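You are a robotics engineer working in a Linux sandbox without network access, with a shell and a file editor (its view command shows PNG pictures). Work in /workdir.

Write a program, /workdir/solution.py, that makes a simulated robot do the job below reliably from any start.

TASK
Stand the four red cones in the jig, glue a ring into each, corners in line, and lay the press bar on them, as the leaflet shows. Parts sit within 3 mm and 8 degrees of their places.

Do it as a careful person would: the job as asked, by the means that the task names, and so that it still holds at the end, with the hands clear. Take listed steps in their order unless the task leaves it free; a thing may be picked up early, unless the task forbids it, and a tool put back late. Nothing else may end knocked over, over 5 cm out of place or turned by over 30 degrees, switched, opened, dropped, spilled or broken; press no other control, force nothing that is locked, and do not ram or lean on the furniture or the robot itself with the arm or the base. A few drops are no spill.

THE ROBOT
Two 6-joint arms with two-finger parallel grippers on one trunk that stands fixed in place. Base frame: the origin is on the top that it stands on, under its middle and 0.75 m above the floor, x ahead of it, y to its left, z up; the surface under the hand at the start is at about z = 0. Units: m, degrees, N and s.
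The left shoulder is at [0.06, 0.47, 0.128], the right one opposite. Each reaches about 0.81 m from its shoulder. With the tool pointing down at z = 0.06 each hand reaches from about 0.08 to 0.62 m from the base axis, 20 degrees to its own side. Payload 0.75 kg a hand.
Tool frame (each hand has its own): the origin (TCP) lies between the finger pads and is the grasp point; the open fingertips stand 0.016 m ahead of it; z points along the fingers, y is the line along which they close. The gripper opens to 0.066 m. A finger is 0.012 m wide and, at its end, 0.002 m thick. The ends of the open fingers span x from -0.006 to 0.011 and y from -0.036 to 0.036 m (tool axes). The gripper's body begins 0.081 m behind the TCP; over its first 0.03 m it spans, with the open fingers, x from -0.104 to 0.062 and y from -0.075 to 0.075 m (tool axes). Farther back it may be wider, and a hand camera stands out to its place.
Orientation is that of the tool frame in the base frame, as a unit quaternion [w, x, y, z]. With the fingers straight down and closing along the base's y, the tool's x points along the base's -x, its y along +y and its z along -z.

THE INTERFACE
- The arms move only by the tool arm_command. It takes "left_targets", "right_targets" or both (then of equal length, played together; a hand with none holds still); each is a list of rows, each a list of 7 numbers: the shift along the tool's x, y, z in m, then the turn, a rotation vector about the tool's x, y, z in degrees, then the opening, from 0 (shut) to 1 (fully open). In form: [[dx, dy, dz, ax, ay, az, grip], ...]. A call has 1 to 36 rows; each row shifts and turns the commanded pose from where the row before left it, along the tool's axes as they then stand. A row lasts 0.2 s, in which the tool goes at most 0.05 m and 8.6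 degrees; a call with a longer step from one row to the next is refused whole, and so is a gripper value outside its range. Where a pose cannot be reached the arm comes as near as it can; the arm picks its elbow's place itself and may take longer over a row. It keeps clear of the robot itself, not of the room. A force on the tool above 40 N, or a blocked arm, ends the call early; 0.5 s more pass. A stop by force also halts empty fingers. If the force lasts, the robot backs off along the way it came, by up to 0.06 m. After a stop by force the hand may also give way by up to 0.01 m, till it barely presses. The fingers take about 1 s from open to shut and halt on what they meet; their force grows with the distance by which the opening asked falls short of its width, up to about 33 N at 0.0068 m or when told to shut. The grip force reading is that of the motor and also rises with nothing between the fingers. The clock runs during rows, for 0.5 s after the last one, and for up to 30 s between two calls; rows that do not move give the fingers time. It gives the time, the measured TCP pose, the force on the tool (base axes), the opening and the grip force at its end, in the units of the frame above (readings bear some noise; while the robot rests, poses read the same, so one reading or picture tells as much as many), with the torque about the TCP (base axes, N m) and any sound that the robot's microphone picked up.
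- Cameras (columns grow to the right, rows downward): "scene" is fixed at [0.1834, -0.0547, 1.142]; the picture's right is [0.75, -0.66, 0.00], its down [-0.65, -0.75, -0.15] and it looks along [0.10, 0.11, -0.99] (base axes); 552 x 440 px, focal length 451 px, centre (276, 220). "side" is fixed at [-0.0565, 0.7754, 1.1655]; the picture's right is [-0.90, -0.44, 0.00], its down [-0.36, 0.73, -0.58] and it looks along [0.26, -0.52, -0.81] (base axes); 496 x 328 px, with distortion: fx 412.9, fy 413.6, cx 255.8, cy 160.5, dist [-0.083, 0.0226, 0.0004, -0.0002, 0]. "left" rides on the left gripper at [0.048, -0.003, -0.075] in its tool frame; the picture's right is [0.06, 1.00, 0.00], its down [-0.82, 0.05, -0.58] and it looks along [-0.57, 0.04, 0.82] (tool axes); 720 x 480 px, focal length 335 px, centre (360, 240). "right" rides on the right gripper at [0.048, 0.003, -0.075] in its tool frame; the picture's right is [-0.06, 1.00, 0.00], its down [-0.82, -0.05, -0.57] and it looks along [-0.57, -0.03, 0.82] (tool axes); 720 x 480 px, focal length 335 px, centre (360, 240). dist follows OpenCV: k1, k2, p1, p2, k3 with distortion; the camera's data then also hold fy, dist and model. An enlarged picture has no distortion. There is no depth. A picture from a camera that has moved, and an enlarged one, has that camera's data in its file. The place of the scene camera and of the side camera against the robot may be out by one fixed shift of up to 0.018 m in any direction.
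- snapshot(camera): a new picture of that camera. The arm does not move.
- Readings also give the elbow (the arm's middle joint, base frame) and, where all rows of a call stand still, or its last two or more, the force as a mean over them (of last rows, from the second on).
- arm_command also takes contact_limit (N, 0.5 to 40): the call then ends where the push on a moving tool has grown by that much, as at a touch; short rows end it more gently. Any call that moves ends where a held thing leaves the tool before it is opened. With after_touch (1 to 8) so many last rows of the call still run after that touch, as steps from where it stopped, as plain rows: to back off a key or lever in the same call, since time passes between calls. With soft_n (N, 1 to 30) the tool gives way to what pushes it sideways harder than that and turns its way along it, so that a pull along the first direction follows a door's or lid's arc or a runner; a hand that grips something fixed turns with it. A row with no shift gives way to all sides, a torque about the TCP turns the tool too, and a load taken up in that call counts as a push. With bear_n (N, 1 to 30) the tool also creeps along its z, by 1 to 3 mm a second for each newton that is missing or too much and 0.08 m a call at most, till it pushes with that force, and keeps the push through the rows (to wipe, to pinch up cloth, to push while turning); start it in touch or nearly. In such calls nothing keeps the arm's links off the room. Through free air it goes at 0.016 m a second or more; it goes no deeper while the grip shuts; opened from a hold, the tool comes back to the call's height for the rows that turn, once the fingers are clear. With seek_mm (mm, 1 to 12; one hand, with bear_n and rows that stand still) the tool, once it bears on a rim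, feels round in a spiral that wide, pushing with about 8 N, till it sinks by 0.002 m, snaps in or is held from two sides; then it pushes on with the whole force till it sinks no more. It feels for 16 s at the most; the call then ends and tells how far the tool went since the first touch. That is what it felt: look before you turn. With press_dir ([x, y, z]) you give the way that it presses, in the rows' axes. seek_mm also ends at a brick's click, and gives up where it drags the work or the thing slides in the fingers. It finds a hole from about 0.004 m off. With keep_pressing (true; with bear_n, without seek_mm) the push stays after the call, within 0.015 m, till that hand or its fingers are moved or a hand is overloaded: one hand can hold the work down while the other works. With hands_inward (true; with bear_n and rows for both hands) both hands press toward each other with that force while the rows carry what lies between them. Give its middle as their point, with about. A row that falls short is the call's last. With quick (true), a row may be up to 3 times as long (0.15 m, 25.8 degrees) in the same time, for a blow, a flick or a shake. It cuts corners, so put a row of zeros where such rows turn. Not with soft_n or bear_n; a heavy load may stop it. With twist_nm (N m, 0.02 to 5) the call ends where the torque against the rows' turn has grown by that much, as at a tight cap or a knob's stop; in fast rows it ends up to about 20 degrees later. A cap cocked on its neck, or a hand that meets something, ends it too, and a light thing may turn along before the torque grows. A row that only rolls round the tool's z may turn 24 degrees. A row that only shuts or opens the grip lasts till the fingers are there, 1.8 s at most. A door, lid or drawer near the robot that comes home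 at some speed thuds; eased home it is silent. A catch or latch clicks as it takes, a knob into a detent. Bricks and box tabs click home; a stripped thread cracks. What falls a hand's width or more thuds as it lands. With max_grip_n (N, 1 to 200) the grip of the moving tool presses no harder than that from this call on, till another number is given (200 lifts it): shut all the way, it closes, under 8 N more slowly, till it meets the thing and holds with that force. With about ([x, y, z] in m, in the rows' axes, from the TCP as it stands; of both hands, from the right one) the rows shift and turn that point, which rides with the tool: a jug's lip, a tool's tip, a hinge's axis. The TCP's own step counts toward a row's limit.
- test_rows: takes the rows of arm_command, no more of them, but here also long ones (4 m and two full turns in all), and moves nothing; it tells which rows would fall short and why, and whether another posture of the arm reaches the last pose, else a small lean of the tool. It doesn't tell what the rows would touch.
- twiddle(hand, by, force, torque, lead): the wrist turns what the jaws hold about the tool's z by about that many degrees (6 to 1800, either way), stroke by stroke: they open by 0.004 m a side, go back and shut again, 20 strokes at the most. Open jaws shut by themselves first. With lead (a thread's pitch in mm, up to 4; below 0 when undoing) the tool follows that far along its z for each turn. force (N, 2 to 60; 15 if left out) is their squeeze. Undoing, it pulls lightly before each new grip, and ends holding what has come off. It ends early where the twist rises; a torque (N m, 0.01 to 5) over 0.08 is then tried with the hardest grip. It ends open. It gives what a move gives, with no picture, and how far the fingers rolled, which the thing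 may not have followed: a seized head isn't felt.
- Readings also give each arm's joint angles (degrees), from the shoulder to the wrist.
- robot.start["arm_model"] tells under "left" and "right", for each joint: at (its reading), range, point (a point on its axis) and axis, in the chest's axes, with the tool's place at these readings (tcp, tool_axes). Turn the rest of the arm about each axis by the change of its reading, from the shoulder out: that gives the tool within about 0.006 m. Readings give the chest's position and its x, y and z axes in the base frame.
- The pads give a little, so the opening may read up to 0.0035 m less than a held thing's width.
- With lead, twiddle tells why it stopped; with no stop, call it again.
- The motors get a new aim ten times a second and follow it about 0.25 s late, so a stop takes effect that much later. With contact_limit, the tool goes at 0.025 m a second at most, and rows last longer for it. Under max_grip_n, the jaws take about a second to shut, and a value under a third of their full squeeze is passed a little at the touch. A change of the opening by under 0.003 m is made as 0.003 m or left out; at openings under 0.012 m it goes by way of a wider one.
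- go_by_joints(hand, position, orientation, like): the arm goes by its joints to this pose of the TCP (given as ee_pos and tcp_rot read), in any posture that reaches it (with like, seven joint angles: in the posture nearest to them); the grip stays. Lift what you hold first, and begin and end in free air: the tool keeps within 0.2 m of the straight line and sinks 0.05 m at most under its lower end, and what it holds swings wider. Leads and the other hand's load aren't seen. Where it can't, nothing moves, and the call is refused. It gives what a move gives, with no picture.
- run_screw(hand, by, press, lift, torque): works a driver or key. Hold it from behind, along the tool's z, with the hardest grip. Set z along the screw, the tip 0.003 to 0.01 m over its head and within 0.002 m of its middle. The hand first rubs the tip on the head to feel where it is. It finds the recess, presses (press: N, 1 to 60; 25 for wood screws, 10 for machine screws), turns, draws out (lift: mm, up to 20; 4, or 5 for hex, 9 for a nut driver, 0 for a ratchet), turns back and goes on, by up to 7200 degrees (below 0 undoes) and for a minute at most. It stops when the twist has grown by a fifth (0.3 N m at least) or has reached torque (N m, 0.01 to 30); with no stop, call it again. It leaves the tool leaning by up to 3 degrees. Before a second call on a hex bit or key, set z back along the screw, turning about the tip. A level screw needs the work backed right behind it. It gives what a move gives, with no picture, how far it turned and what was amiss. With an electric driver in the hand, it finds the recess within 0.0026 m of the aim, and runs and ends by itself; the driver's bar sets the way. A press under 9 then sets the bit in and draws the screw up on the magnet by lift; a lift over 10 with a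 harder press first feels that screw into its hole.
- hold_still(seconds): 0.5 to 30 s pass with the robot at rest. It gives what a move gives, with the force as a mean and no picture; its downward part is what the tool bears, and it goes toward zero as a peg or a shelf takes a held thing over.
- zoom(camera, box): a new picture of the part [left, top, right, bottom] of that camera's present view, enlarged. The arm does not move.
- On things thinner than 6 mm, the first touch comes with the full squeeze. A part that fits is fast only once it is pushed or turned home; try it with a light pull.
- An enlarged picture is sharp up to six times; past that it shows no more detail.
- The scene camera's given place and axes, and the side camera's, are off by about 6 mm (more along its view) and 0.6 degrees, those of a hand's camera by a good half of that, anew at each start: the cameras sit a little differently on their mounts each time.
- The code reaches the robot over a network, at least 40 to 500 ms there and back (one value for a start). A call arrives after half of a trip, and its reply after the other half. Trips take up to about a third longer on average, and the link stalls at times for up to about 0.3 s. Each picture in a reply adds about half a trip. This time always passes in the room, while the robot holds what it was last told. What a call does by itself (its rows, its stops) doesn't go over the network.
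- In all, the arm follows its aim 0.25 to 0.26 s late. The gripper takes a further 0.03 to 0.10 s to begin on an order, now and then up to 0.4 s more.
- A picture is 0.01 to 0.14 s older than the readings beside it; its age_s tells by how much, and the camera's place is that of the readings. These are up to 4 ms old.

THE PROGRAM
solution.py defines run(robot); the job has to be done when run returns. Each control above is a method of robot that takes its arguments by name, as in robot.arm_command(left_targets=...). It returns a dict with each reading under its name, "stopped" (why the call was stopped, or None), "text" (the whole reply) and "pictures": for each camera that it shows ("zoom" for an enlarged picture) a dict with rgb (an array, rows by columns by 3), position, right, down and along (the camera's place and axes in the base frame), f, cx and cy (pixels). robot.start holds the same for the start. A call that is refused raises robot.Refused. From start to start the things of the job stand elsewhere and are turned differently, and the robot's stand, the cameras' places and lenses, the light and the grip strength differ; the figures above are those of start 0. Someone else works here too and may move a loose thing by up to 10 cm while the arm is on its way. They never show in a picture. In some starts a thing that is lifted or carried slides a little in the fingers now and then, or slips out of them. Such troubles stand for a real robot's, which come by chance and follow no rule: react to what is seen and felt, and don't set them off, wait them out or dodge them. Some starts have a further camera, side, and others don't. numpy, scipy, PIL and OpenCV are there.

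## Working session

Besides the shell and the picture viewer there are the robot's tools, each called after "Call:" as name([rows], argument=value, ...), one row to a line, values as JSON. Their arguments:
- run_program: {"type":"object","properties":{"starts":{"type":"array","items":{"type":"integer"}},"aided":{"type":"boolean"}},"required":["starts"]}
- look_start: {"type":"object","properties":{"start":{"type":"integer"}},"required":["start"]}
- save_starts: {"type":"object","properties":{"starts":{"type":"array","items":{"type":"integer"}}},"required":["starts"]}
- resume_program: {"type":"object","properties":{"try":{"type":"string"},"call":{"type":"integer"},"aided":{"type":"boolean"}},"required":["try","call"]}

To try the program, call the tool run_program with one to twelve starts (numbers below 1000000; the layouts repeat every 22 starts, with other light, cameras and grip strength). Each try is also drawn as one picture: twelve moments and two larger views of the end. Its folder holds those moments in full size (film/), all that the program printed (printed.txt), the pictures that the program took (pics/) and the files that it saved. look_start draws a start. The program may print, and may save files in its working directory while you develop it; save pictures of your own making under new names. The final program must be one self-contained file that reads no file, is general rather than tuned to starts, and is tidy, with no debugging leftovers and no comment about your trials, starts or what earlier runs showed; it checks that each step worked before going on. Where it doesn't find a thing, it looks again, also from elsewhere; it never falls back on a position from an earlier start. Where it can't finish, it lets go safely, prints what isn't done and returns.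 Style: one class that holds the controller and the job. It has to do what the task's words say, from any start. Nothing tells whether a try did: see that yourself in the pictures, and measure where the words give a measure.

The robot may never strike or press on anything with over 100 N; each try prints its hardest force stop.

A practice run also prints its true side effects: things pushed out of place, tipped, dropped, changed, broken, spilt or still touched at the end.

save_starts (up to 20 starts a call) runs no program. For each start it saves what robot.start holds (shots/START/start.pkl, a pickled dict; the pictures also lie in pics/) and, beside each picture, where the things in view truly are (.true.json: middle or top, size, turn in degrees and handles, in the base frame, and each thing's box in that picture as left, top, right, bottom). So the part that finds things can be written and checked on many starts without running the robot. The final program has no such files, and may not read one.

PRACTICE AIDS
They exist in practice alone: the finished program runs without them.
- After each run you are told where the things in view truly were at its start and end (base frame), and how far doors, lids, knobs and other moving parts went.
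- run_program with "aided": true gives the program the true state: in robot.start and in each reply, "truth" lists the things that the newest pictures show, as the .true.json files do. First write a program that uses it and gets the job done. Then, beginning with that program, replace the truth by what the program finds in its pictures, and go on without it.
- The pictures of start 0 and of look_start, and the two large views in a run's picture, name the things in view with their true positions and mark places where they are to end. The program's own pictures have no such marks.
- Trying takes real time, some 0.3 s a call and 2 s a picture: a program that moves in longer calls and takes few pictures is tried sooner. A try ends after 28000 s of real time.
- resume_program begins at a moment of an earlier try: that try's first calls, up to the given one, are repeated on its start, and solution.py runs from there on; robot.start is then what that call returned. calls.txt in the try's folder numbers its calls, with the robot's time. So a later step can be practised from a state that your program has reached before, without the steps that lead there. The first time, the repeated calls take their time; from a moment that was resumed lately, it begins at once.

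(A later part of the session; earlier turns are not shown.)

```bash
cd /workdir; sed -n 331,700p src/f_core.py
```

```text
        view = self.snapshot(hand)
        for other in others:
            self.observe(view, other)
        return bool(self.observe(view, name, True))

    def look_closely(self, camera, point, span, *names):
        """Uses what an enlarged picture round a point shows of the things; gives that picture."""
        view = self.zoom(camera, point + block(*[(-span, span)] * 2, [0]))
        for name in names:
            self.observe(view, name)
        return view

    def models(self):
        """The solids that are known to stand about, each with its pose."""
        return [(kind_of(name).parts, self.place(name)) for name in self.things()] + self.stands()

    def is_free(self, view, spot):
        """Whether no known thing, and no part of the robot, lies on the line of sight to a spot."""
        return not (behind_balls(view, carry(inv(view.frame), [spot]))[0] or any(
            hidden(part, carry(inv(place), [spot]), carry(inv(place), view.frame[:3, 3]))[0]
            for parts, place in self.models() for part in parts))

    def room_round(self, balls, hollows=True):
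        """Each ball's distance from the bench and from the known solids, hollow or not."""
        return np.min([gap_to_model(parts, place, balls) for parts, place in self.models() + [(FLOOR, pose())]
                       if hollows or not parts[0].hollow], axis=0)

    def missing(self, *labels):
        return [name for label in labels for name in names_of(label) if name not in self.nodes]

    def spots(self, view, label):
        """Where the view shows patches like those of a kind that no known thing accounts for."""
        return list(colour_spots(view, KINDS[label], map(self.place, self.things(label))))

    def set_on_bench(self, name, place, looseness):
        """Believes a thing to rest at about a place, as flat as it can lie."""
        into = adjoint(inv(kind_of(name).rest))
        doubt = spread(0.2, 0.2, looseness, looseness, looseness, 0.3)
        self.set_node(name, None, levelled(label_of(name), place), into @ doubt @ into.T,
                      into @ ON_BENCH @ into.T)

    def match_resting(self, camera, label, spot):
        """The best fit, in an enlarged picture, of a thing that rests with its patch at a spot."""
        sort, into = KINDS[label], adjoint(inv(KINDS[label].rest))
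        view = self.look_closely(camera, spot, sort.span)
        blockers, fits = self.blockers(view, None), []
        doubt = into @ (ON_BENCH + spread(0.6, 0.6, 0, 0, 0, 10)) @ into.T
        for yaw in sort.headings:
            guess = inv(view.frame) @ pose(spot * [1, 1, 0], turn(yaw * Z)) @ sort.rest
            fits.append(fit_model(view, sort.parts, guess, doubt, blockers, tries=0))
            if len(fits) >= 4 and max(fit.share for fit in fits) > sort.usual:
                break
        return max(fits, key=lambda fit: fit.merit * (fit.count >= 20))

    def discover(self, view, label):
        """Adds the missing things of a kind that the view shows, unless they may have tumbled."""
        sort, fits = KINDS[label], []
        wanted = 0 if self.upset and sort.tumbled else len(self.missing(label))
        spots = filter(partial(self.is_free, view), self.spots(view, label) if wanted else ())
        for spot in itertools.islice(spots, wanted + 5):
            if sum(fit.share > sort.usual for fit in fits) < wanted:
                fits.append(self.match_resting(view.source, label, spot))
        for fit in sorted(fits, key=lambda fit: -fit.merit):
            if self.missing(label) and fit.share > 0.8 * sort.usual and fit.count >= 20:
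                name, place = self.missing(label)[0], self.place(view.camera) @ fit.relative
                if self.is_free(view, carry(place @ inv(sort.rest), sort.height * Z)):
                    self.set_on_bench(name, place, 100)
                    self.absorb(view.camera, name, fit)

    def match_tumbled(self, view, label, spot):
        """The best fits of a thing that lies anyhow with its patch on the line of sight to a spot.

        It is tried as far down that line as it can lie, and on top of what the line meets.
        """
        sort, blockers, fits = KINDS[label], self.blockers(view, None), []
        line = on_plane(view, pixel_of(view, spot), np.arange(0.01, 0.2, 0.005)[:, None])
        deepest = min((point[2] for point in line if self.is_free(view, point)), default=0.2)
        top = line[self.room_round(np.c_[line, 0 * line[:, 0]]) < 0.005, 2].max(initial=0) + 0.005
        for lying in sort.tumbled:
            low, into = max(deepest, -lowest_point(sort.parts, lying)), adjoint(inv(lying))
            for height in (low, top)[:1 + (top > low + 0.015)]:
                guess = inv(view.frame) @ pose(on_plane(view, pixel_of(view, spot), height)[0]) @ lying
                fits.append(fit_model(view, sort.parts, guess, into @ TUMBLING @ into.T, blockers, tries=0))
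        fits = [fit_model(view, sort.parts, fit.relative, TUMBLING / 2, blockers, 0.9) for fit in ranked(fits)[:12]]
        return ranked(fits)

    def supported(self, view, label, fit):
        """A fit's pose, moved along the line of sight, as far as its size leaves open, to where it
        lies on something. None if it would float, or sink into the bench."""
        sort, place = KINDS[label], view.frame @ fit.relative
        sight = place[:3, 3] - view.frame[:3, 3]
        places = np.array([pose(share * sort.rough * sight) @ place for share in np.linspace(-2.5, 2.5, 41)])
        balls = placed_balls(places, sort.balls)
        if balls[0, :, 2].min() < -0.01 or self.room_round(balls[-1]).min() > 0.012:
            return None
        room = self.room_round(balls, hollows=False).min(1)
        return places[abs(room).argmin()] if room.min() < 0 < room.max() else place

    def discover_tumbled(self, view, overview, label, spot):
        """Adds a missing thing that a hand's view shows toward a spot, as the overview bears out best."""
        sort, name, options = KINDS[label], self.missing(label)[0], []
        for fit in self.match_tumbled(view, label, spot):
            place = self.supported(view, label, fit)
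            if place is not None and fit.share > 0.8 * sort.usual:
                check = fit_model(overview, sort.parts, inv(overview.frame) @ place, IN_HAND / 3,
                                  self.blockers(overview, None), tries=0)
                options.append((fit.merit * fit.count + check.merit * check.count, place))
        if options:
            place = max(options, key=lambda option: option[0])[1]
            if is_at_rest(label, place):
                self.set_on_bench(name, place, 6)
            else:
                self.set_node(name, None, place, IN_HAND)
            if self.observe(view, name):
                self.observe(overview, name)
            else:
                del self.nodes[name]

    def calibrate_camera(self, hand):
        """Finds how the hand's camera sits, from the fingertips that it sees."""
        view = self.snapshot(hand)
        fit = fit_model(view, fingertips(self.arms[hand].width), self.seen_from(view.camera, hand),
                        self.doubt_between(view.camera, hand), good=0.9)
        if fit.share > 0.6:
            self.absorb(view.camera, hand, fit)
        return view

    # ------------------------------------------------------------ keeping clear

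    def arm_balls(self, hand, joints=None, opening=0.0):
        frames = chain(hand, self.joints(hand) if joints is None else joints)
        fingers = finger_balls(max(self.arms[hand].width, opening))
        return np.concatenate([placed_balls(frames[1], UPPER_ARM), placed_balls(frames[3], FOREARM),
                               placed_balls(frames[6], GRIPPER), placed_balls(frames[6], fingers)], -2)

    def stands(self):
        return [(STAND, np.eye(4))] + [(BASE, pose(SHOULDER[hand] * [1, 1, 0])) for hand in SIDE]

    def gaps(self, hand, path, touched=(), load=None):
        """For each posture and obstacle, the least distance from the arm and its load to it.

        Fingers and load may come near the touched things. load is a thing and its pose in the
        hand; without one, the fingers are taken to be open.
        """
        arm, path = self.arms[hand], np.atleast_2d(path)
        balls, as_read = (self.arm_balls(hand, path - k * arm.offsets, 0 if load else arm.opening)
                          for k in (0, 1))
        upper, body = len(UPPER_ARM), len(UPPER_ARM) + len(FOREARM) + len(GRIPPER)
        if load:
            carried = placed_balls(chain(hand, path)[-1] @ load[1], kind_of(load[0]).balls)
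            balls = np.concatenate([balls, carried], 1)
        checks = [(parts, place, balls[:, upper:]) for parts, place in self.stands()]
        checks += [(FLOOR, np.eye(4), balls[:, :body if "bench" in touched else None]),
                   (NO_ENTRY, pose(SHOULDER[hand] * [1, 1, 0]), as_read[:, upper + len(FOREARM):])]
        if "jig" in self.nodes:
            bench = pose(self.place("jig")[:3, 3])
            checks += [(WALLS, bench, balls), (LEAFLET, bench, balls[:, :body])]
        for name in self.things():
            if name != arm.load and not (load and name == load[0]):
                checks.append((kind_of(name).parts, self.place(name),
                               balls[:, :body if name in touched else None]))
        other = self.arm_balls(other_hand(hand))
        apart = norm(balls[:, :body, None, :3] - other[:, :3], axis=-1)
        apart = (apart - balls[:, :body, None, 3] - other[:, 3]).min((1, 2)) - 0.02
        return np.stack([gap_to_model(*check).min(1) for check in checks] + [apart], 1)

    def posture(self, hand, tool):
        """The joint angles that bring the tool to a pose; None if the arm can't take them."""
        joints = solve_arm(hand, tool @ inv(self.nodes[hand].local))
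        return None if joints is None or leeway(joints) < 0 else joints

    def strain(self, hand, tools, touched=(), load=None, leave=0.0):
        """A cost of passing through these tool poses, once the other arm is out of the way.

        It is high near joint limits and obstacles, and where the arm has been stopped before.
        """
        path = [self.posture(hand, tool) for tool in tools]
        if any(joints is None for joints in path) or abs(np.diff(path, axis=0)).max(initial=0) > 45:
            return np.inf
        gaps, room = self.gaps(hand, path, touched, load).min(0)[:-1], leeway(np.array(path))
        if gaps.min() < -leave or room < 3:
            return np.inf
        failures = sum(abs(path - joints).max(1).min() < 12 for joints in self.arms[hand].shunned)
        return 150 * ((ramp(-gaps, -0.025, 0) ** 2).sum() + ramp(-room, -20, 0) ** 2 + failures)

    def load_of(self, hand):
        name = self.arms[hand].load
        return name and (name, self.nodes[name].local)

    def tracks(self, first, last, loaded):
        """Rough ways between two points: the straight one and, for a load, round the jig's near side."""
        tracks = [np.array([first, last])]
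        if loaded:
            x, y, _ = self.place("jig")[:3, 3]
            ends = tracks[0].clip([-1, y - 0.28, -1], [x - 0.085, y + 0.28, 1])
            corners = ends + 0.04 * np.sign(ends[::-1] - ends) * Y * (abs(ends[:, 1:2] - y) < 0.17)
            tracks += [np.vstack([first, corners[picked], last]) for picked in ([0], [1], [0, 1])]
        return tracks

    def route(self, hand, start, goal):
        """A path of joint angles from the start to the goal that keeps clear of everything.

        Arches over some rough ways are tried first; the best is then bent at random.
        A load is carried low, not far and over free bench.
        """
        load = self.load_of(hand)
        ends = self.gaps(hand, [start, goal], load=load)
        crowd = KDTree(np.vstack([carry(self.place(name), kind_of(name).balls[:, :3])[:, :2] for name in self.things()
                                  if name != self.arms[hand].load] + [[0, 0]]))

        def drafted(stops):
            path = np.vstack([np.linspace(a, b, 2 + int(abs(b - a).max() / 2))
                              for a, b in zip((start, *stops), (*stops, goal))])
            cost = 4 * efforts(hand, path).sum()
            if load:
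                points = chain(hand, path)[-1][:, :3, 3]
                hazard = 4 * points[:, 2] + 4 * ramp(-crowd.query(points[:, :2])[0], -0.045, -0.015)
                cost += 150 * hazard[1:] @ norm(np.diff(points, axis=0), axis=1)
            return Record(stops=stops, path=path, cost=cost)

        def better(best, way):
            if way.cost < best.cost:
                gone = np.r_[0, np.cumsum(abs(np.diff(way.path, axis=0)).max(1))][:, None]
                wanted = np.minimum(ends[0] + (gone - 3) / 1200, ends[1] + (gone[-1] - gone - 3) / 1200)
                gaps = self.gaps(hand, way.path, load=load)
                lack = (wanted.clip(max=MARGIN) - gaps).clip(min=0) * 1000
                way.touches = (gaps < np.minimum(0.004, ends.min(0) - 0.002)).any()
                way.clear = lack.max() < 3 and not way.touches
                way.cost += (lack ** 2 * (1 + 9 * ramp(-gaps, -0.012, 0))).sum() + 500 * way.touches
            return min(best, way, key=lambda way: way.cost)

        best = better(Record(cost=np.inf), drafted(np.linspace(start, goal, 7)[1:-1]))
        if load or not best.clear:
            tracks = self.tracks(*chain(hand, [start, goal])[-1][:, :3, 3], load)
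            for way in sorted(map(drafted, arches(hand, start, goal, tracks)), key=lambda way: way.cost):
                best = better(best, way)
        for trial in range(900):
            if best.clear or trial >= 100 and not best.touches:
                return best.path
            moved = self.random.random((len(best.stops), 1)) < 0.4
            bend = moved * self.random.standard_normal(6) * self.random.choice((2, 5, 12))
            best = better(best, drafted(np.clip(best.stops + bend, LOWEST, HIGHEST)))
        raise RuntimeError(f"the {hand} arm finds no free way")

    # ------------------------------------------------------------ moving

    def take_readings(self, reply):
        self.clock = reply["time_s"]
        for hand, arm in self.arms.items():
            w, x, y, z = reply[hand + "_tcp_rot"]
            arm.tool = pose(reply[hand + "_ee_pos"], Rotation.from_quat([x, y, z, w]).as_matrix())
            arm.width = reply[hand + "_gripper_width"]
            arm.reading = np.delete(reply[hand + "_joint angles"], 2) * joint_signs(hand)
            finer = solve_arm(hand, arm.tool)
            if finer is not None and abs(finer - arm.reading).max() < 0.6:
                arm.reading = finer

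    def restart_command(self, hand):
        """At the start and after a stop, the commanded pose is the measured one."""
        arm = self.arms[hand]
        arm.command, arm.commanded_tool, arm.lean = arm.reading, arm.tool, np.zeros(6)

    def send(self, hand, rows, **options):
        arm = self.arms[hand]
        before = arm.reading
        reply = self.robot.arm_command(**{hand + "_targets": rows}, **options)
        self.take_readings(reply)
        self.fade_slack(hand, abs(arm.reading - before).sum())
        stopped = reply["stopped"] or ""
        short = "out of reach" in reply["text"] and np.any(np.array(rows)[:, :6])
        if stopped or short:
            self.restart_command(hand)
            arm.adrift = not stopped
        if arm.load and ("left the tool" in stopped or arm.width < GRIPS[label_of(arm.load)].widths[0] / 2):
            name, arm.load, self.last_let_go = arm.load, None, self.clock
            self.forget(name)
            raise RuntimeError(f"the {name} slipped out of the fingers")
        if stopped or short:
            arm.shunned.append(self.joints(hand))
            raise RuntimeError(f"the {hand} arm was stopped: {stopped or 'out of reach'}")
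        if arm.load:
            self.add_doubt(arm.load, CREEP)

    def realign(self, hand):
        """After a move that fell short the commanded pose is unknown, till it is given outright."""
        arm = self.arms[hand]
        x, y, z, w = Rotation.from_matrix(arm.commanded_tool[:3, :3]).as_quat().tolist()
        self.take_readings(self.robot.go_by_joints(
            hand=hand, position=arm.commanded_tool[:3, 3].tolist(), orientation=[w, x, y, z],
            like=np.insert(arm.command * joint_signs(hand), 2, 0).tolist()))
        arm.adrift = False

    def play(self, hand, path, speed, pressing=False):
        """Runs the arm along a path of joint angles.

        Each joint's command leads by the play that friction leaves it, on the side to which it
        last moved, and by its sag, which shows only while the arm isn't pressing on something.
        """
        arm = self.arms[hand]
        aim = self.joints(hand)
        if not pressing:
            arm.sag = arm.command - aim - PLAY * arm.lean
        rows, arm.way_out = [], []
        for joints in paced(hand, path, speed):
            moves = abs(joints - aim) > 0.07
            arm.lean = np.where(moves, np.sign(joints - aim), arm.lean)
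            aim = np.where(moves, joints, aim)
            arm.command = aim + arm.sag + PLAY * arm.lean
            goal = chain(hand, arm.command)[-1]
            whole = inv(arm.commanded_tool) @ goal
            pieces = 1 + int(max(norm(whole[:3, 3]) / 0.049, norm(rotvec(whole)) / 8.5))
            for tool in between(arm.commanded_tool, goal, pieces):
                step = inv(arm.commanded_tool) @ tool
                rows.append([*map(float, step[:3, 3]), *map(float, rotvec(step)), arm.grip])
                arm.commanded_tool = tool
        for first in range(0, len(rows), 36):
            self.send(hand, rows[first:first + 36])

    def line(self, hand, *tools):
        """A path of joint angles through tool poses, in straight lines."""
        path, last = [self.joints(hand)], self.place(hand)
        for tool in tools:
            count = 1 + int(max(norm(tool[:3, 3] - last[:3, 3]) / 0.01, norm(rotvec(inv(last) @ tool)) / 3))
            path += [solve_arm(hand, step @ inv(self.nodes[hand].local))
                     for step in between(last, tool, count)]
            last = tool
        if any(joints is None or leeway(joints) < -3 for joints in path[1:]):
            raise RuntimeError(f"the {hand} arm can't reach there")

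    def glide(self, hand, *tools, speed=0.5, pressing=False):
        self.play(hand, self.line(hand, *tools), speed, pressing)

    def swing(self, hand, goal):
        """Goes to a posture by a free way, after gently leaving what the hand was at."""
        arm = self.arms[hand]
        out = self.line(hand, *arm.way_out)
        way = self.route(hand, out[-1], goal)
        pace = GRIPS[label_of(arm.load)].pace if arm.load else 1.25
        speeds = np.repeat([0.7, pace], [len(out), len(way) - 1])
        self.play(hand, np.vstack([out, way]), speeds, pressing=len(out) > 1)

    def travel(self, hand, tool):
        goal = self.posture(hand, tool)
        if goal is None:
            raise RuntimeError(f"the {hand} arm can't reach there")
        self.swing(hand, goal)

    def miss(self, hand, tool):
        """How far the hand is from a tool pose, in mm."""
        twist = to_twist(inv(tool) @ self.place(hand))
        return norm(twist[3:]) + 0.7 * norm(twist[:3])

    def settle(self, hand, tool, within, speed=0.5, tries=5):
        """Glides to a tool pose and corrects till it is within so many mm."""
        for _ in range(tries):
            self.glide(hand, tool, speed=speed)
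            if self.miss(hand, tool) < within:
                break

    def set_grip(self, hand, opening, **options):
        arm = self.arms[hand]
        if arm.grip != opening / FULL_OPENING:
            arm.grip, arm.opening = opening / FULL_OPENING, opening or arm.opening
            self.send(hand, [[0, 0, 0, 0, 0, 0, arm.grip]] * 2, **options)
```

```bash
cd /workdir; sed -n 1,290p src/g_job.py
```

```text
    # ------------------------------------------------------------ finding things

    def park(self, *hands):
        for hand in hands:
            if abs(self.joints(hand) - PARKED).max() > 5:
                self.swing(hand, PARKED)
            if self.arms[hand].adrift:
                self.realign(hand)

    def check_seat(self, name):
        """Counts a part as seated if it has been seen close enough to a seat; tells whether."""
        label = label_of(name)
        for socket in range(KINDS[label].count if label in SEAT_HEIGHT else 0):
            for seat in seats_of(label, socket):
                miss = inv(seat) @ self.seen_from("jig", name)
                if norm(miss[:3, 3] / [1, 1, 2]) < 0.004 and norm(rotvec(miss)) < 7:
                    self.set_node(name, "jig", seat, spread(0.3, 0.3, 0.5, 0.4, 0.4, 0.4))
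                    self.seated[label, socket] = name
                    if label == "ring" and self.last_let_go > self.fresh_until[socket] + 5:
                        self.unglued.append(socket)
                    return True
        return False

    def close_up(self, name):
        return self.zoom("scene", carry(self.place(name), kind_of(name).balls[:, :3]))

    def review(self):
        """The scene camera tells which loose things have gone from their places, and where to."""
        view = self.snapshot("scene")
        if "jig" in self.nodes:
            self.observe(view, "jig")
        for name in self.loose():
            self.add_doubt(name, 0.01 * self.nodes[name].wander)
            if not self.observe(view, name) and self.observe(self.close_up(name), name) is False:
                self.forget(name)
        for label in KINDS:
            self.discover(view, label)

    def look_down(self, spot):
        """Takes a hand's camera above a spot, from a side that varies; gives its view."""
        column = np.array([[*spot[:2], height, 0] for height in np.arange(0.01, 0.15, 0.01)])
        top, options = column[self.room_round(column) < 0.015][-1, :3], []
        for hand, yaw, pitch in itertools.product(SIDE, range(-120, 121, 30), (-40, -25, -10, 10)):
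            tool = pose(top, tool_axes(yaw, pitch)) @ pose((0.013, 0, -0.19))
            cost = self.strain(hand, [tool]) + 60 * self.random.random()
            if cost < np.inf:
                eye = Record(frame=tool @ CAMERA_MOUNT[hand], balls=np.zeros((0, 4)))
                options.append((cost + self.effort(hand, tool) - 100 * self.is_free(eye, spot), hand, tool))
        if options:
            _, hand, tool = min(options, key=lambda option: option[0])
            self.park(other_hand(hand))
            self.travel(hand, tool)
            return self.snapshot(hand)

    def search(self, label):
        """Looks from above for the missing things of a kind: where their colour shows, and then all over."""
        last, looked = self.last_seen.get(label, LOOKOUTS[0]), []
        aims = sorted(enumerate(self.spots(self.snapshot("scene"), label)[:5]),
                      key=lambda pair: 0.05 * pair[0] + norm(pair[1] - last))
        aims = [spot for _, spot in aims] + [last * [1, 1, 0], *LOOKOUTS]
        while self.missing(label) and aims and len(looked) < 14:
            looked.append(aims.pop(0))
            overview = self.look_closely("scene", looked[-1], KINDS[label].span + 0.03)
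            view = self.look_down(looked[-1])
            if view:
                if "jig" in self.nodes:
                    self.observe(view, "jig")
                self.discover(view, label)
                for spot in self.spots(view, label)[:3]:
                    if norm(pixel_of(view, spot) - pixel_of(view, looked[-1])) < 110:
                        if self.missing(label):
                            self.discover_tumbled(view, overview, label, spot)
                    elif norm(spot - looked, axis=1).min() > 0.06 and norm(spot - looked[-1]) < 0.25:
                        aims.insert(0, spot)
            if self.missing(label):
                self.park(*SIDE)

    def survey(self):
        """Looks with the scene camera, then with the hands', till all is found."""
        self.review()
        if self.missing(*KINDS):
            self.park(*SIDE)
            self.review()
        for label in KINDS:
            if self.missing(label):
                self.search(label)
            if self.missing("jig"):
                raise RuntimeError("the jig isn't to be found")
        for name in self.loose():
            self.homes.setdefault(name, levelled(label_of(name), self.seen_from("jig", name)))
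            self.check_seat(name)

    def calibrate_arm(self, hand):
        """Finds how the arm's readings are out, from the bench as its camera sees it."""
        side = SIDE[hand]
        for spot, yaw, pitch in (((-0.03, 0.22, 0.24), -70, -5), ((0, 0.3, 0.2), 10, -25)):
            spot = self.place("jig")[:3, 3] + np.multiply(spot, [1, side, 1])
            self.travel(hand, pose(spot, tool_axes(yaw * side, pitch)))
            view = self.snapshot(hand)
            for name in self.things():
                self.observe(view, name)
        self.park(hand)

    # ------------------------------------------------------------ taking hold

    def way_in(self, hand, name, grasp, leave=0.0):
        """The cost of bringing the open hand round a thing and of lifting it, brushing by so much leave.

        The fingertips may rest on the bench only to get at the rim of an upturned ring.
        """
        tool = self.place(name) @ grasp
        upturned = label_of(name) == "ring" and self.place(name)[2, 2] < -0.9
        tips = lowest_point(fingertips(self.arms[hand].opening), tool) + 0.005 * upturned
        if tool[2, 2] > -0.2 or tips < 0.0005 - leave:
            return np.inf
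        tools = [tool @ pose(-STAND_OFF * Z), tool, raised(tool, 0.03)]
        return self.strain(hand, tools, (name, "bench"), leave=leave) + 100 * ramp(-tips, -0.003, 0)

    def best_grasp(self, names, grip, onward):
        """The easiest way to take one of some things; onward adds the cost of what follows."""
        options, best = [], Record(cost=np.inf)
        for hand, (awkward, style) in itertools.product(SIDE, grip.grasps):
            ways = []
            for name, (cost, yaw) in itertools.product(names, grip.turns):
                grasp = spin(yaw * Z) @ style
                cost += awkward + self.way_in(hand, name, grasp)
                if cost < np.inf:
                    cost += self.effort(hand, self.place(name) @ grasp)
                    ways.append(Record(cost=cost, hand=hand, name=name, grasp=grasp))
            options += sorted(ways, key=lambda way: way.cost)[:2]
        for way in sorted(options, key=lambda way: way.cost):
            if way.cost < best.cost:
                way.cost += onward(way.hand, way.name, way.grasp)
                best = min(best, way, key=lambda way: way.cost)
        if best.cost == np.inf:
            self.away.add(names[0])
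            raise RuntimeError(f"neither hand has a way to take the {names[0]}")
        return best.hand, best.name, best.grasp

    def effort(self, hand, tool):
        """A cost of a tool pose that takes long to reach or is far from the arm's easiest posture."""
        joints = self.posture(hand, tool)
        moves = abs(joints - self.joints(hand)).max() + abs(self.joints(other_hand(hand)) - PARKED).max()
        return 0.1 * abs(joints - PARKED).sum() + 0.3 * moves

    def reach_for(self, hand, name, grasp):
        """Brings the open hand round a thing, looking at it all the way in.

        Tells whether that worked: if the thing turns out to lie otherwise, the hand draws back.
        """
        arm, first = self.arms[hand], self.place(name) @ grasp
        aim, limit = first, self.way_in(hand, name, grasp) + 200
        alike = [spin(yaw * Z) @ grasp for _, yaw in GRIPS[label_of(name)].turns]
        self.travel(hand, aim @ pose(-STAND_OFF * Z))
        for step in range(3):
            seen = self.sees(hand, name) if step else self.sees(hand, name, "jig")
            grasp = min(alike, key=lambda option: norm(rotvec(inv(first) @ self.place(name) @ option)))
            change = to_twist(inv(aim) @ self.place(name) @ grasp)
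            if not seen or norm(change[:3]) > 20 or norm(change[3:]) > (12 if step else 25) \
                    or self.way_in(hand, name, grasp, 0.001 + 0.001 * step) > limit:
                break
            aim = self.place(name) @ grasp
            lift = max(0, 0.002 - lowest_point(fingertips(arm.opening), aim))
            if step == 0:
                self.glide(hand, aim @ pose(-0.032 * Z), speed=0.7)
            elif norm((self.place(hand) - raised(aim, lift))[:3, 3]) > 0.0022:
                self.settle(hand, raised(aim, lift), 2, tries=2)
            if step > 1 or step == 1 and self.time_left() < 22:
                if lift > 0.001:
                    self.glide(hand, raised(self.place(hand), -lift), speed=0.3)
                return True
        if step:
            arm.shunned.append(self.joints(hand))
            self.glide(hand, aim @ pose(-STAND_OFF * Z))
        if not seen:
            self.forget(name)
            self.discover(self.snapshot(hand), label_of(name))
            if name not in self.nodes:
                self.survey()
        return False

    def astray(self, label=None):
        """The loose things that have to be put back, since they lie amiss or out of the hands' way."""
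        return [name for name in self.loose(label)
                if name in self.away or not is_at_rest(label_of(name), self.place(name))]

    def pick(self, label, grip, among, onward):
        """Grips one among the things of a kind and lifts it clear; gives the hand."""
        for hand in SIDE:
            self.set_grip(hand, grip.opening)
        for _ in range(5):
            if not among(label):
                raise RuntimeError(f"found no {label} to take")
            hand, name, grasp = self.best_grasp(among(label), grip, onward)
            self.park(other_hand(hand))
            if self.reach_for(hand, name, grasp):
                break
        else:
            raise RuntimeError(f"the {name} doesn't stay in one place")
        arm = self.arms[hand]
        if name not in self.astray():
            self.homes[name] = levelled(label, self.seen_from("jig", name))
        self.set_grip(hand, 0, max_grip_n=grip.force)
        if not grip.widths[0] < arm.width < grip.widths[1]:
            self.forget(name)
            raise RuntimeError(f"the fingers missed the {name}")
        arm.load, arm.grasp = name, self.seen_from(name, hand)
        self.away.add(name)
        self.hand_over(name, hand, spread(2, 2, 2, 1.5, 1.5, 1.5))
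        tools = [raised(self.place(hand), height) for height in np.arange(0.02, 0.13, 0.015)]
        clear = (tool for tool in tools if self.strain(hand, [tool], load=self.load_of(hand)) < np.inf)
        self.glide(hand, raised(next(clear, tools[0]), 0.01), speed=0.7)
        if not self.sees(hand, name):
            raise RuntimeError(f"the {name} doesn't show in the hand")
        return hand

    # ------------------------------------------------------------ setting down

    def best_seat(self, hand, name, grasp, socket):
        """The cost of the easiest seat for a thing held so, and that seat."""
        label, options = label_of(name), []
        grip, touched = GRIPS[label], (name, self.seated.get(("cone", socket)))
        for seat in seats_of(label, socket):
            tools = [raised(self.place("jig") @ seat, height) @ grasp
                     for height in np.linspace(grip.hover, grip.release, 3)]
            cost = self.strain(hand, tools, touched)
            if cost < np.inf:
                cost += self.way_back(hand, tools[-1], touched)[0] + self.effort(hand, tools[0])
            options.append((cost, seat))
        return min(options, key=lambda option: option[0])

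    def fetch(self, label, socket):
        """Takes a thing of a kind; gives the hand and the seat to which it is to go."""
        hand = self.pick(label, GRIPS[label], self.loose, lambda *way: self.best_seat(*way, socket)[0])
        name, held = self.load_of(hand)
        cost, seat = self.best_seat(hand, name, inv(held), socket)
        if cost == np.inf:
            raise RuntimeError(f"the {name} can't be brought to its seat as it is held")
        return hand, seat

    def tool_for(self, hand, seat, height):
        """The tool pose that holds the hand's load at a height above a pose on the jig."""
        return raised(self.place("jig") @ seat, height) @ inv(self.load_of(hand)[1])

    def look_at_load(self, hand):
        """The hand's camera looks, and the scene camera at the nozzle and at the bar's holes."""
        name = self.arms[hand].load
        if not self.sees(hand, name, "jig", *self.things("cone")):
            raise RuntimeError(f"the {name} doesn't show in the hand")
        for point in carry(self.place(name), CLOSE_UPS.get(name, np.zeros((0, 3)))):
            self.look_closely("scene", point, 0.08, "jig", *self.things("cone"), name)

    def hover(self, hand, seat, height):
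        self.travel(hand, self.tool_for(hand, seat, height))
        self.look_at_load(hand)

    def bring(self, hand, seat, height, within):
        """Moves the load to a height above a pose on the jig, till it is seen there."""
        for _ in range(4):
            self.settle(hand, self.tool_for(hand, seat, height), within)
            self.look_at_load(hand)
            if self.miss(hand, self.tool_for(hand, seat, height)) < within + 1.5:
                break

    def way_back(self, hand, tool, touched):
        """The cost of the easiest way for the open hand to draw back, and that way."""
        ways = []
        for swing in (0, 15, -15, 30, -30):
            swung = pose(tool[:3, 3], turn(swing * Z) @ tool[:3, :3])
            way = between(tool, swung @ pose(-WITHDRAWAL * Z), 3)
            ways.append((self.strain(hand, way, touched) + abs(swing), way))
        return min(ways, key=lambda way: way[0])

    def let_go(self, hand, *touched):
        """Opens the hand and plans its way out; fingers that are caught in something rise first."""
        arm = self.arms[hand]
        opening, arm.load = arm.opening, None
        self.set_grip(hand, opening)
        for _ in range(4):
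            if arm.width < opening - 0.003:
                self.set_grip(hand, max(arm.width - 0.003, 0))
                self.glide(hand, raised(self.place(hand), 0.003), speed=0.2)
                self.set_grip(hand, opening)
        arm.way_out = self.way_back(hand, self.place(hand), touched)[1]

    def release(self, hand, socket, seat):
        """Lets the load drop into its seat, draws back and checks that it sits there."""
        name, self.last_let_go = self.arms[hand].load, self.clock
        self.set_node(name, "jig", seat, spread(2, 2, 3, 2, 2, 2))
```

```bash
cd /workdir; sed -n 291,540p src/g_job.py; cat dev/harness.py
```

```text
        try:
            self.let_go(hand, name, self.seated.get(("cone", socket)))
            self.glide(hand, *self.arms[hand].way_out)
            if not (self.sees(hand, name, "jig", *self.seated.values()) and self.check_seat(name)):
                raise RuntimeError(f"the {name} doesn't sit right")
        finally:
            if name not in self.seated.values():
                self.forget(name)

    def best_rest(self, hand, name, grasp):
        """The cost of the easiest way to set a thing down at or near its home, and its pose then.

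        The hand returns to where it took the thing, however that has since been seen to sit in it.
        """
        label, arm, best = label_of(name), self.arms[hand], (np.inf, None)
        home = self.place("jig") @ self.homes[name] @ (arm.grasp if arm.load else grasp) @ inv(grasp)
        home, ways = levelled(label, home) @ inv(KINDS[label].rest), landings(label, grasp)
        shifts = [(0, 0), *itertools.product((0.025, 0.05, 0.1, 0.15, 0.25), range(0, 360, 45))]
        options = [(cost - ways[0][0] + 20000 * reach + 10 * min(abs(yaw), 60), reach, bearing, yaw, landing)
                   for (cost, landing), (reach, bearing) in itertools.product(ways, shifts)
                   for yaw in range(-180, 180, 30 if reach > 0.05 else 15)]
        for cost, reach, bearing, yaw, landing in sorted(options, key=lambda option: option[0]):
            if cost < best[0]:
                place = home @ pose(reach * turn(bearing * Z)[:, 0], turn(yaw * Z)) @ landing
                cost += (label == "bottle") * 1000 * (norm(place[:2, 2]) - SIDE[hand] * place[1, 2])
                cost += self.strain(hand, [raised(place, height) @ grasp for height in (0.03, 0)],
                                    ["bench"], (name, inv(grasp)))
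                if cost < best[0]:
                    cost += self.way_back(hand, place @ grasp, (name, "bench"))[0] / 4
                    best = min(best, (cost, inv(self.place("jig")) @ place), key=lambda option: option[0])
        return best

    def carry_home(self, hand):
        """Takes the load to above the place where it is to be set down; gives that place."""
        name = self.arms[hand].load
        for step in range(3):
            cost, place = self.best_rest(hand, name, inv(self.load_of(hand)[1]))
            if cost == np.inf:
                raise RuntimeError(f"there is no room to set the {name} down")
            if not step or self.miss(hand, self.tool_for(hand, place, 0.03)) > 30:
                self.travel(hand, self.tool_for(hand, place, 0.03))
                self.sees(hand, name, "jig")
            else:
                break
        return place

    def set_down(self, hand, place):
        """Lowers the load to a place and lets it go. If it lands askew, it has to be found anew."""
        name = self.arms[hand].load
        self.settle(hand, self.tool_for(hand, place, -0.001), 4, tries=2)
        self.set_on_bench(name, self.place(name), 4)
        self.let_go(hand, name, "bench")
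        if name != "bottle" or norm((place - self.homes[name])[:2, 3]) < 0.04:
            self.away.discard(name)
        if angle_between(place[:3, 2], self.seen_from("jig", name)[:3, 2]) > 14:
            self.forget(name)
            self.upset = True

    # ------------------------------------------------------------ the steps

    def prepare(self):
        for hand in SIDE:
            self.calibrate_camera(hand)
        self.park(*SIDE)
        self.survey()
        for hand in SIDE:
            self.calibrate_arm(hand)
        self.calibrated = True

    def stand_cone(self, socket):
        hand, seat = self.fetch("cone", socket)
        self.hover(hand, seat, GRIPS["cone"].hover)
        self.bring(hand, seat, 0.03, 3)
        self.settle(hand, self.tool_for(hand, seat, GRIPS["cone"].release), 2.5, tries=3)
        self.release(hand, socket, seat)

    def best_bead(self, hand, socket, grasp):
        """The cost of the easiest way to draw the nozzle along a seat, and the bottle's poses.

        The nozzle points at the middle of the stretch, so that it leans clear of the rim.
        """
        best, cone = (np.inf, None), self.seated["cone", socket]
        for tilt, yaw, roll in itertools.product((25, 35, 45, 55), range(0, 360, 30), range(-50, 51, 25)):
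            cost, span = (tilt - 25) ** 2 / 6, 120 if tilt < 50 else 90
            axes = tool_axes(yaw, tilt, roll - heading(grasp[:3, 2]))
            bead = [pose(glue_spot(socket, yaw + k), axes) @ inv(NOZZLE) for k in range(-span, span + 1, 30)]
            tools = [raised(self.place("jig") @ dab, height) @ grasp for height in (0.04, 0) for dab in bead[::2]]
            if cost < best[0] and self.posture(hand, tools[0]) is not None:
                cost += self.effort(hand, tools[0]) + self.strain(hand, tools, [cone], ("bottle", inv(grasp)))
                best = min(best, (cost, bead), key=lambda option: option[0])
        return best

    def lay_bead(self, hand, socket, depth):
        """Draws the nozzle round most of a cone's seat, aimed a depth below it."""
        cost, bead = self.best_bead(hand, socket, inv(self.load_of(hand)[1]))
        if cost == np.inf:
            raise RuntimeError("the nozzle can't be brought to the seat")
        inward = (SOCKET_Y[socket] * Y - carry(bead[0], NOZZLE[:3, 3])) * [1, 1, 0]
        first = pose(0.002 * inward / norm(inward)) @ bead[0]
        self.hover(hand, bead[len(bead) // 2], 0.03)
        self.bring(hand, first, 0.013, 2)
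        self.settle(hand, self.tool_for(hand, first, 0), 2.5, 0.3, tries=2)
        self.glide(hand, *(self.tool_for(hand, dab, -depth) for dab in bead[1:]), speed=0.17, pressing=True)
        self.fresh_until[socket] = self.clock + OPEN_TIME
        self.arms[hand].way_out = [raised(self.place(hand), 0.035)]

    def glue_on(self, socket):
        """The area, in square mm, of the glue that shows on a cone's seat."""
        cone = self.seated["cone", socket]
        view = self.look_closely("scene", self.place(cone)[:3, 3], 0.05, cone)
        corners = np.array([glue_spot(socket, direction) for direction in range(30, 391, 60)])
        middle = np.vstack([np.linspace(a, b, 32, endpoint=False) for a, b in zip(corners, corners[1:])])
        outward = (middle - SOCKET_Y[socket] * Y) * [1, 1, 0] / 0.0275
        seat = middle + np.arange(-4, 4.1)[:, None, None] / 1000 * outward
        return look_up(colour_map(view, "white"), pixel_of(view, carry(self.place("jig"), seat))).sum()

    def put_glue(self, socket):
        hand = self.pick("bottle", GRIPS["bottle"], self.loose,
                         lambda hand, _, grasp: self.best_bead(hand, socket, grasp)[0])
        for depth in (0.001, 0.003, 0.005):
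            self.lay_bead(hand, socket, depth)
            place = self.carry_home(hand)
            if self.glue_on(socket) > 150:
                return self.set_down(hand, place)
        raise RuntimeError("no glue shows on the seat")

    def time_left(self):
        """The seconds for which glue that waits for its ring is still fresh."""
        return min((until - self.clock for socket, until in enumerate(self.fresh_until)
                    if until > self.clock and ("ring", socket) not in self.seated), default=np.inf)

    def check_fresh(self, socket, needed):
        if self.clock + needed > self.fresh_until[socket]:
            raise RuntimeError("the glue would be dry before the ring is in")

    def glue_ring(self, socket):
        """Puts glue on a cone's seat and sets a ring into it while the glue is fresh."""
        if not self.loose("ring"):
            raise RuntimeError("found no ring")
        self.put_glue(socket)
        hand, seat = self.fetch("ring", socket)
        self.check_fresh(socket, 6)
        self.hover(hand, seat, GRIPS["ring"].hover)
        if self.time_left() > 9:
            self.bring(hand, seat, 0.02, 4)
        bite = 0.016 - lowest_point(fingertips(self.arms[hand].width), inv(self.load_of(hand)[1]))
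        self.settle(hand, self.tool_for(hand, seat, bite + 0.003), 2, 0.3, tries=2)
        self.check_fresh(socket, 0)
        self.release(hand, socket, seat)

    def put_back(self, label, attempt):
        """Takes up a thing that has gone astray and sets it down where, and as, it lay before."""
        hand = self.pick(label, stray_grip(label, attempt), self.astray, lambda *way: self.best_rest(*way)[0])
        self.set_down(hand, self.carry_home(hand))
        self.park(hand)

    def hole_misses(self):
        """Where the underside of each of the bar's holes is from the top of its pin."""
        holes = carry(self.seen_from("jig", "bar"), HOLES)
        return holes - np.sign(holes[:, 1:2]) * PIN_Y * Y - PIN_TOP * Z

    def lay_bar(self):
        hand, seat = self.fetch("bar", 0)
        level = PIN_TOP - SEAT_HEIGHT["bar"] - HOLES[0, 2]
        self.hover(hand, seat, GRIPS["bar"].hover)
        self.bring(hand, seat, level + 0.012, 2)
        for _ in range(8):
            for _ in range(10):
                self.glide(hand, self.tool_for(hand, seat, level + 0.005), speed=0.3)
                if norm(self.hole_misses()[:, :2], axis=1).max() < 0.0012:
                    break
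            self.look_at_load(hand)
            if norm(self.hole_misses()[:, :2], axis=1).max() < 0.0018:
                self.glide(hand, self.tool_for(hand, seat, level - 0.008), speed=0.2)
                self.add_doubt("bar", spread(1.5, 0.3, 0.5, 1, 1, 2))
                self.look_at_load(hand)
                if self.hole_misses()[:, 2].max() < -0.003:
                    break
        else:
            raise RuntimeError("the bar doesn't go onto the pins")
        self.glide(hand, self.tool_for(hand, seat, GRIPS["bar"].release), speed=0.2)
        self.release(hand, 0, seat)

    # ------------------------------------------------------------ the job

    def left_to_do(self):
        """The steps of the task that aren't done, in their order, each with what it is called."""
        cones = [(f"stand a cone in socket {socket + 1}", partial(self.stand_cone, socket))
                 for socket in range(4) if ("cone", socket) not in self.seated]
        rings = [(f"glue a ring into cone {socket + 1}", partial(self.glue_ring, socket))
                 for socket in RING_ORDER if ("ring", socket) not in self.seated]
        return cones + rings + [("lay the press bar on the rings", self.lay_bar)] * (("bar", 0) not in self.seated)

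    def chores(self):
        texts = {f"put the {name} back": label_of(name) for name in self.astray() + self.missing("bottle")}
        return [(text, partial(self.put_back, label, self.tries[text])) for text, label in texts.items()]

    def recover(self):
        """Draws the hands back from whatever they were at, sets down what they hold and parks them."""
        self.take_readings(self.robot.hold_still(seconds=1.0))
        for hand, arm in self.arms.items():
            if arm.load:
                self.glide(hand, raised(self.place(hand), 0.05))
                self.set_down(hand, self.carry_home(hand))
            elif arm.grip == 0 or self.gaps(hand, self.joints(hand)).min() < MARGIN:
                self.let_go(hand, *self.things(), "bench")
        self.park(*SIDE)

    def attempt(self, action):
        """Tells whether an action went through."""
        try:
            action()
        except (RuntimeError, self.robot.Refused) as trouble:
            print("Trouble:", trouble)
            return False
        return True

    def next_step(self):
        """Looks at the bench and takes a step: first a chore, unless that has been tried in vain."""
        if any(arm.load for arm in self.arms.values()):
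            self.recover()
        if not self.calibrated:
            self.prepare()
        self.survey()
        chores, steps = self.chores(), self.left_to_do()[:1]
        self.upset = bool(chores)
        if chores or steps:
            text, step = min(chores + steps, key=lambda entry: self.tries[entry[0]] - 2 * (entry in chores))
            self.tries[text] += 1
            step()
            if (text, step) in steps:
                self.tries.clear()

    def work(self):
        self.take_readings(self.robot.hold_still(seconds=0.5))
        for _ in range(MOST_STEPS):
            if (self.left_to_do() or self.chores()) and not self.attempt(self.next_step):
                self.upset = True
                any(self.attempt(self.recover) for _ in range(3))
        any(self.attempt(self.recover) for _ in range(3))
        for text, _ in self.left_to_do() + self.chores():
            print("Not done:", text)
        for socket in self.unglued:
            print(f"Not done: the ring of cone {socket + 1} fell in where there was no fresh glue")


def run(robot):
    Assembly(robot).work()
# ================= development harness (not part of the final program)
import time, pickle, traceback, copy, os
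np.set_printoptions(precision=2, suppress=True, linewidth=200)
LOG = open('log.txt', 'w')
def P(*a):
    print(*a, file=LOG, flush=True)
def overlay(view, items, blockers=()):
    im = np.clip(255 * (view.rgb[..., ::-1] * 0.8) ** 0.8, 0, 255).astype(np.uint8).copy()
    for parts, rel, bl, col in items:
        e = visible_edges(view, parts, rel, bl, 3)
        for u in project(view, carry(rel, e.points)): cv2.circle(im, (int(u[0]), int(u[1])), 0, col, -1)
    return im
class Counting:
    def __init__(s, robot):
        s.robot = robot; s.start = robot.start; s.Refused = robot.Refused; s.n = 0; s.t = robot.start.get('time_s', 0); s.truth = robot.start.get('truth'); s.last = robot.start
    def __getattr__(s, k):
        f = getattr(s.robot, k)
        def g(**kw):
            r = f(**kw); s.n += 1; s.t = r.get('time_s', s.t); s.last = r
            if r.get('truth'): s.truth = r['truth']
            if r.get('stopped'): P('   STOP', r['stopped'], '|', r['text'][:600].replace('\n', ' / '))
            elif k == 'arm_command':
                extra = [l for l in r['text'].split('\n') if not any(w in l.split(':')[0] for w in ('left_', 'right_', 'chest', 'time_s'))]
                if extra and extra != getattr(Counting, 'seen', None): Counting.seen = extra; P('   TEXT', extra)
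            return r
        return g
CEN = {'cone': (0, 0, -.0495), 'ring': (0, 0, .008), 'bottle': (0, 0, .054), 'bar': (0, 0, .024)}
class Dev(Assembly):
    def __init__(s, robot):
        s.robot = robot
        if 'scene' in robot.start.get('pictures', {}) and robot.start.get('time_s', 1) < .5: super().__init__(robot)
    def tag(s): return f'[{s.robot.n} {s.robot.t:.0f}s]'
    def absorb(s, camera, name, fit, wanted=True):
        before = s.seen_from(camera, name); odd = s.weigh(camera, name, fit)[2]
        ok = super().absorb(camera, name, fit, wanted)
        msg = ''
        k = name.split()[0]
        if s.robot.truth and k in CEN:
            c = carry(s.place(name), CEN[k]); T = [t for t in s.robot.truth if k in t['name']]
            if T:
                b = min(T, key=lambda t: norm(c - t['centre'])); msg = f"truth err {(c - b['centre']) * 1e3} yaw {b['yaw']} tilt {b['tilt']}"
        P(s.tag(), ' fit', camera[:5], name, f'sh {fit.share:.2f} n {fit.count} odd {odd:.0f} d', to_twist(inv(before) @ s.seen_from(camera, name)).round(1), 'local', to_twist(s.nodes[name].local).round(1) if s.nodes[name].parent else '', msg, '' if ok else 'REFUSED')
        return ok
    def observe(s, view, name, wanted=False):
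        r = super().observe(view, name, wanted)
        if r is False: P(s.tag(), ' MISS', view.camera, name)
        view.drawn = getattr(view, 'drawn', []) + [(kind_of(name).parts, s.seen_from(view.camera, name), s.blockers(view, name), (0, 255, 0) if r else (0, 0, 255))]
        cv2.imwrite(f'o{view.n:03d}_{view.source}.jpg', overlay(view, view.drawn))
        return r
    def view_of(s, camera, picture):
        v = super().view_of(camera, picture); v.n = s.robot.n
        if camera in SIDE: P(s.tag(), ' creep', to_twist(inv(s.arms[camera].tool) @ camera_pose(picture) @ inv(CAMERA_MOUNT[camera])))
        return v
    def match_resting(s, camera, label, spot):
        f = super().match_resting(camera, label, spot); P(s.tag(), ' spot', camera, label, spot[:2] * 1e3, f'{f.share:.2f} {f.count} m {f.merit:.2f}'); return f
    def match_tumbled(s, view, label, spot):
        t = time.process_time(); fs = super().match_tumbled(view, label, spot)
        P(s.tag(), ' TUMBLE', label, spot[:2] * 1e3, [f'{f.share:.2f}/{f.count}/{f.merit:.2f}/t{angle_between((view.frame @ f.relative)[:3, 2], Z):.0f}' for f in fs[:4]], f'cpu {time.process_time() - t:.1f}'); return fs
    def discover_tumbled(s, view, overview, label, spot):
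        name = s.missing(label)[0]; super().discover_tumbled(view, overview, label, spot)
        if name in s.nodes: F = s.place(name); P(s.tag(), ' FOUND', name, carry(F, CEN[label]) * 1e3, 'on jig', carry(s.seen_from('jig', name), CEN[label]) * 1e3, f'tilt {angle_between(F[:3, 2], Z):.0f} head {heading(F[:, 2]):.0f} rest', is_at_rest(label, F))
    def look_down(s, spot):
        P(s.tag(), ' LOOK', spot * 1e3); return super().look_down(spot)
    def play(s, hand, path, speed, pressing=False):
        a = s.arms[hand]; lean = a.lean.copy(); q0 = s.joints(hand)
        super().play(hand, path, speed, pressing)
        e = s.joints(hand) - path[-1]; T = chain(hand, path[-1])[-1]
        P(s.tag(), hand[0], 'q', s.joints(hand).round(0), 'dq', (path[-1] - q0).round(1), 'e', e.round(2), 'flip', ((a.lean - lean) / 2).astype(int), 'mm', ((chain(hand, s.joints(hand))[-1] - T)[:3, 3] * 1e3).round(1), f'w {a.width * 1e3:.1f}')
    def set_grip(s, hand, opening, **kw):
        n = s.robot.n; super().set_grip(hand, opening, **kw)
        if n != s.robot.n: P(s.tag(), 'grip', hand, opening, kw, s.arms[hand].width, s.robot.last[hand + '_finger_force'])
    def route(s, hand, start, goal):
        t = time.process_time(); p = super().route(hand, start, goal)
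        P(s.tag(), ' route', len(p), f'gap {s.gaps(hand, p, load=s.load_of(hand)).min() * 1e3:.0f} cpu {time.process_time() - t:.1f}'); return p
    def best_bead(s, hand, socket, grasp):
        t = time.process_time(); c, d = super().best_bead(hand, socket, grasp); B = d[0] if d else np.eye(4); P(s.tag(), f' bead {hand[0]} s{socket} c{c:.0f} az{heading(B[:,2]):.0f} t{angle_between(B[:3,2],-Z):.0f} h{heading((B@grasp)[:,2]):.0f} cpu {time.process_time() - t:.1f}'); return c, d
    def best_rest(s, hand, name, grasp):
        t = time.process_time(); c, p = super().best_rest(hand, name, grasp); P(s.tag(), f' rest {hand} {name} c{c:.0f}', None if p is None else to_twist(inv(s.homes[name]) @ p).round(), f'cpu {time.process_time() - t:.1f}'); return c, p
    def check_fresh(s, socket, needed):
        P(s.tag(), f' AGE s{socket} {s.clock - s.fresh_until[socket] + OPEN_TIME:.1f} needed {needed}'); super().check_fresh(socket, needed)
    def check_seat(s, name):
        F = s.seen_from('jig', name); k = label_of(name); r = super().check_seat(name)
        if k in SEAT_HEIGHT and F[2, 3] > .08: P(s.tag(), ' SEAT', name, min((to_twist(inv(seat) @ F) for j in range(4) for seat in seats_of(k, j)), key=norm).round(1), r)
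        return r
    def forget(s, name):
        P(s.tag(), ' FORGET', name); super().forget(name)
    def attempt(s, action):
        def g():
            try: action()
            except (RuntimeError, s.robot.Refused) as e: P(s.tag(), '!! TROUBLE', e); raise
        return super().attempt(g)
    def best_grasp(s, names, grip, onward):
        t = time.process_time(); h, n, g = super().best_grasp(names, grip, onward); T = s.place(n) @ g
        P(s.tag(), ' grasp', h, n, s.place(n)[:3, 3] * 1e3, f'head {heading(-T[:,0] if T[2,2] < -.99 else T[:,2]):.0f} slant {angle_between(T[:3,2],-Z):.0f} on thing {angle_between(g[:3,2],-Z):.0f} at {g[2,3]*1e3:.0f} tips {lowest_point(fingertips(.066), T)*1e3:.0f} cpu {time.process_time() - t:.1f}'); return h, n, g
    def glue_on(s, k):
        d = super().glue_on(k); P(s.tag(), f' GLUE {k} area {d:.0f} pic {s.robot.n}'); return d
    def hole_misses(s):
        m = super().hole_misses(); t = (m * 1e3).round(1).tolist()
        if t != getattr(Dev, 'hm', None): Dev.hm = t; P(s.tag(), ' HOLES', t)
        return m
    def glide(s, hand, *tools, **kw):
        super().glide(hand, *tools, **kw); L = s.arms[hand].load
        if L and 'jig' in s.nodes:
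            F = s.seen_from('jig', L) @ (NOZZLE if L == 'bottle' else np.eye(4)); k = 0 if L == 'bar' else SOCKET_Y[np.argmin(abs(SOCKET_Y - F[1, 3]))]
            P(s.tag(), ' AT', L, (F[:3, 3] - [0, k, SEAT_HEIGHT.get(label_of(L), .1165)]) * 1e3, 'rot', rotvec(F), f'miss {s.miss(hand, tools[-1]):.1f} F', s.robot.last.get(hand + '_wrist_force'))
    def checkpoint(s, label):
        pickle.dump({k: v for k, v in s.__dict__.items() if k != 'robot'}, open(f'cp_{label}.pkl', 'wb')); P(s.tag(), 'CHECKPOINT', label, 'call', s.robot.n)
        P('   offsets', {h: a.offsets for h, a in s.arms.items()})
    def restore(s, path):
        s.__dict__.update(pickle.load(open(path, 'rb')))
        st = path.split('_start')[1].split('/')[0]
        s.robot.start = {**s.robot.start, 'pictures': {c: {**__import__('json').load(open(f'{os.path.dirname(path)}/pics/000_{c}.json')), 'rgb': cv2.imread(f'{os.path.dirname(path)}/pics/000_{c}.png')} for c in ('scene', 'left', 'right')}} if not hasattr(s, 'lenses') else s.robot.start
        if not hasattr(s, 'lenses'): s.lenses = {c: lens_of(p) for c, p in s.robot.start['pictures'].items()}
        for a in s.arms.values(): a.opening = getattr(a, 'opening', .066); a.adrift = getattr(a, 'adrift', False)
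        if 'left_ee_pos' in s.robot.start: s.take_readings(s.robot.start)
for _n in [n for n in ('prepare', 'pick', 'stand_cone', 'lay_bead', 'glue_ring', 'lay_bar', 'recover', 'set_down', 'put_back', 'search') if hasattr(Assembly, n)]:
    def _wrap(_n=_n):
        def f(s, *a, **k):
            P(s.tag(), '==', _n, [x for x in a if isinstance(x, (str, int))])
            r = getattr(Assembly, _n)(s, *a, **k)
            if _n not in ('set_down', 'lay_bead'): s.checkpoint(f'{s.robot.n:03d}_{_n}')
            return r
        setattr(Dev, _n, f)
    _wrap()
def run(robot):
    job = Dev(Counting(robot))
    try: main(job)
    except Exception: P(traceback.format_exc()); print(traceback.format_exc()[-400:])
    P(job.tag(), 'END cpu', time.process_time())
def main(job): job.work()
```

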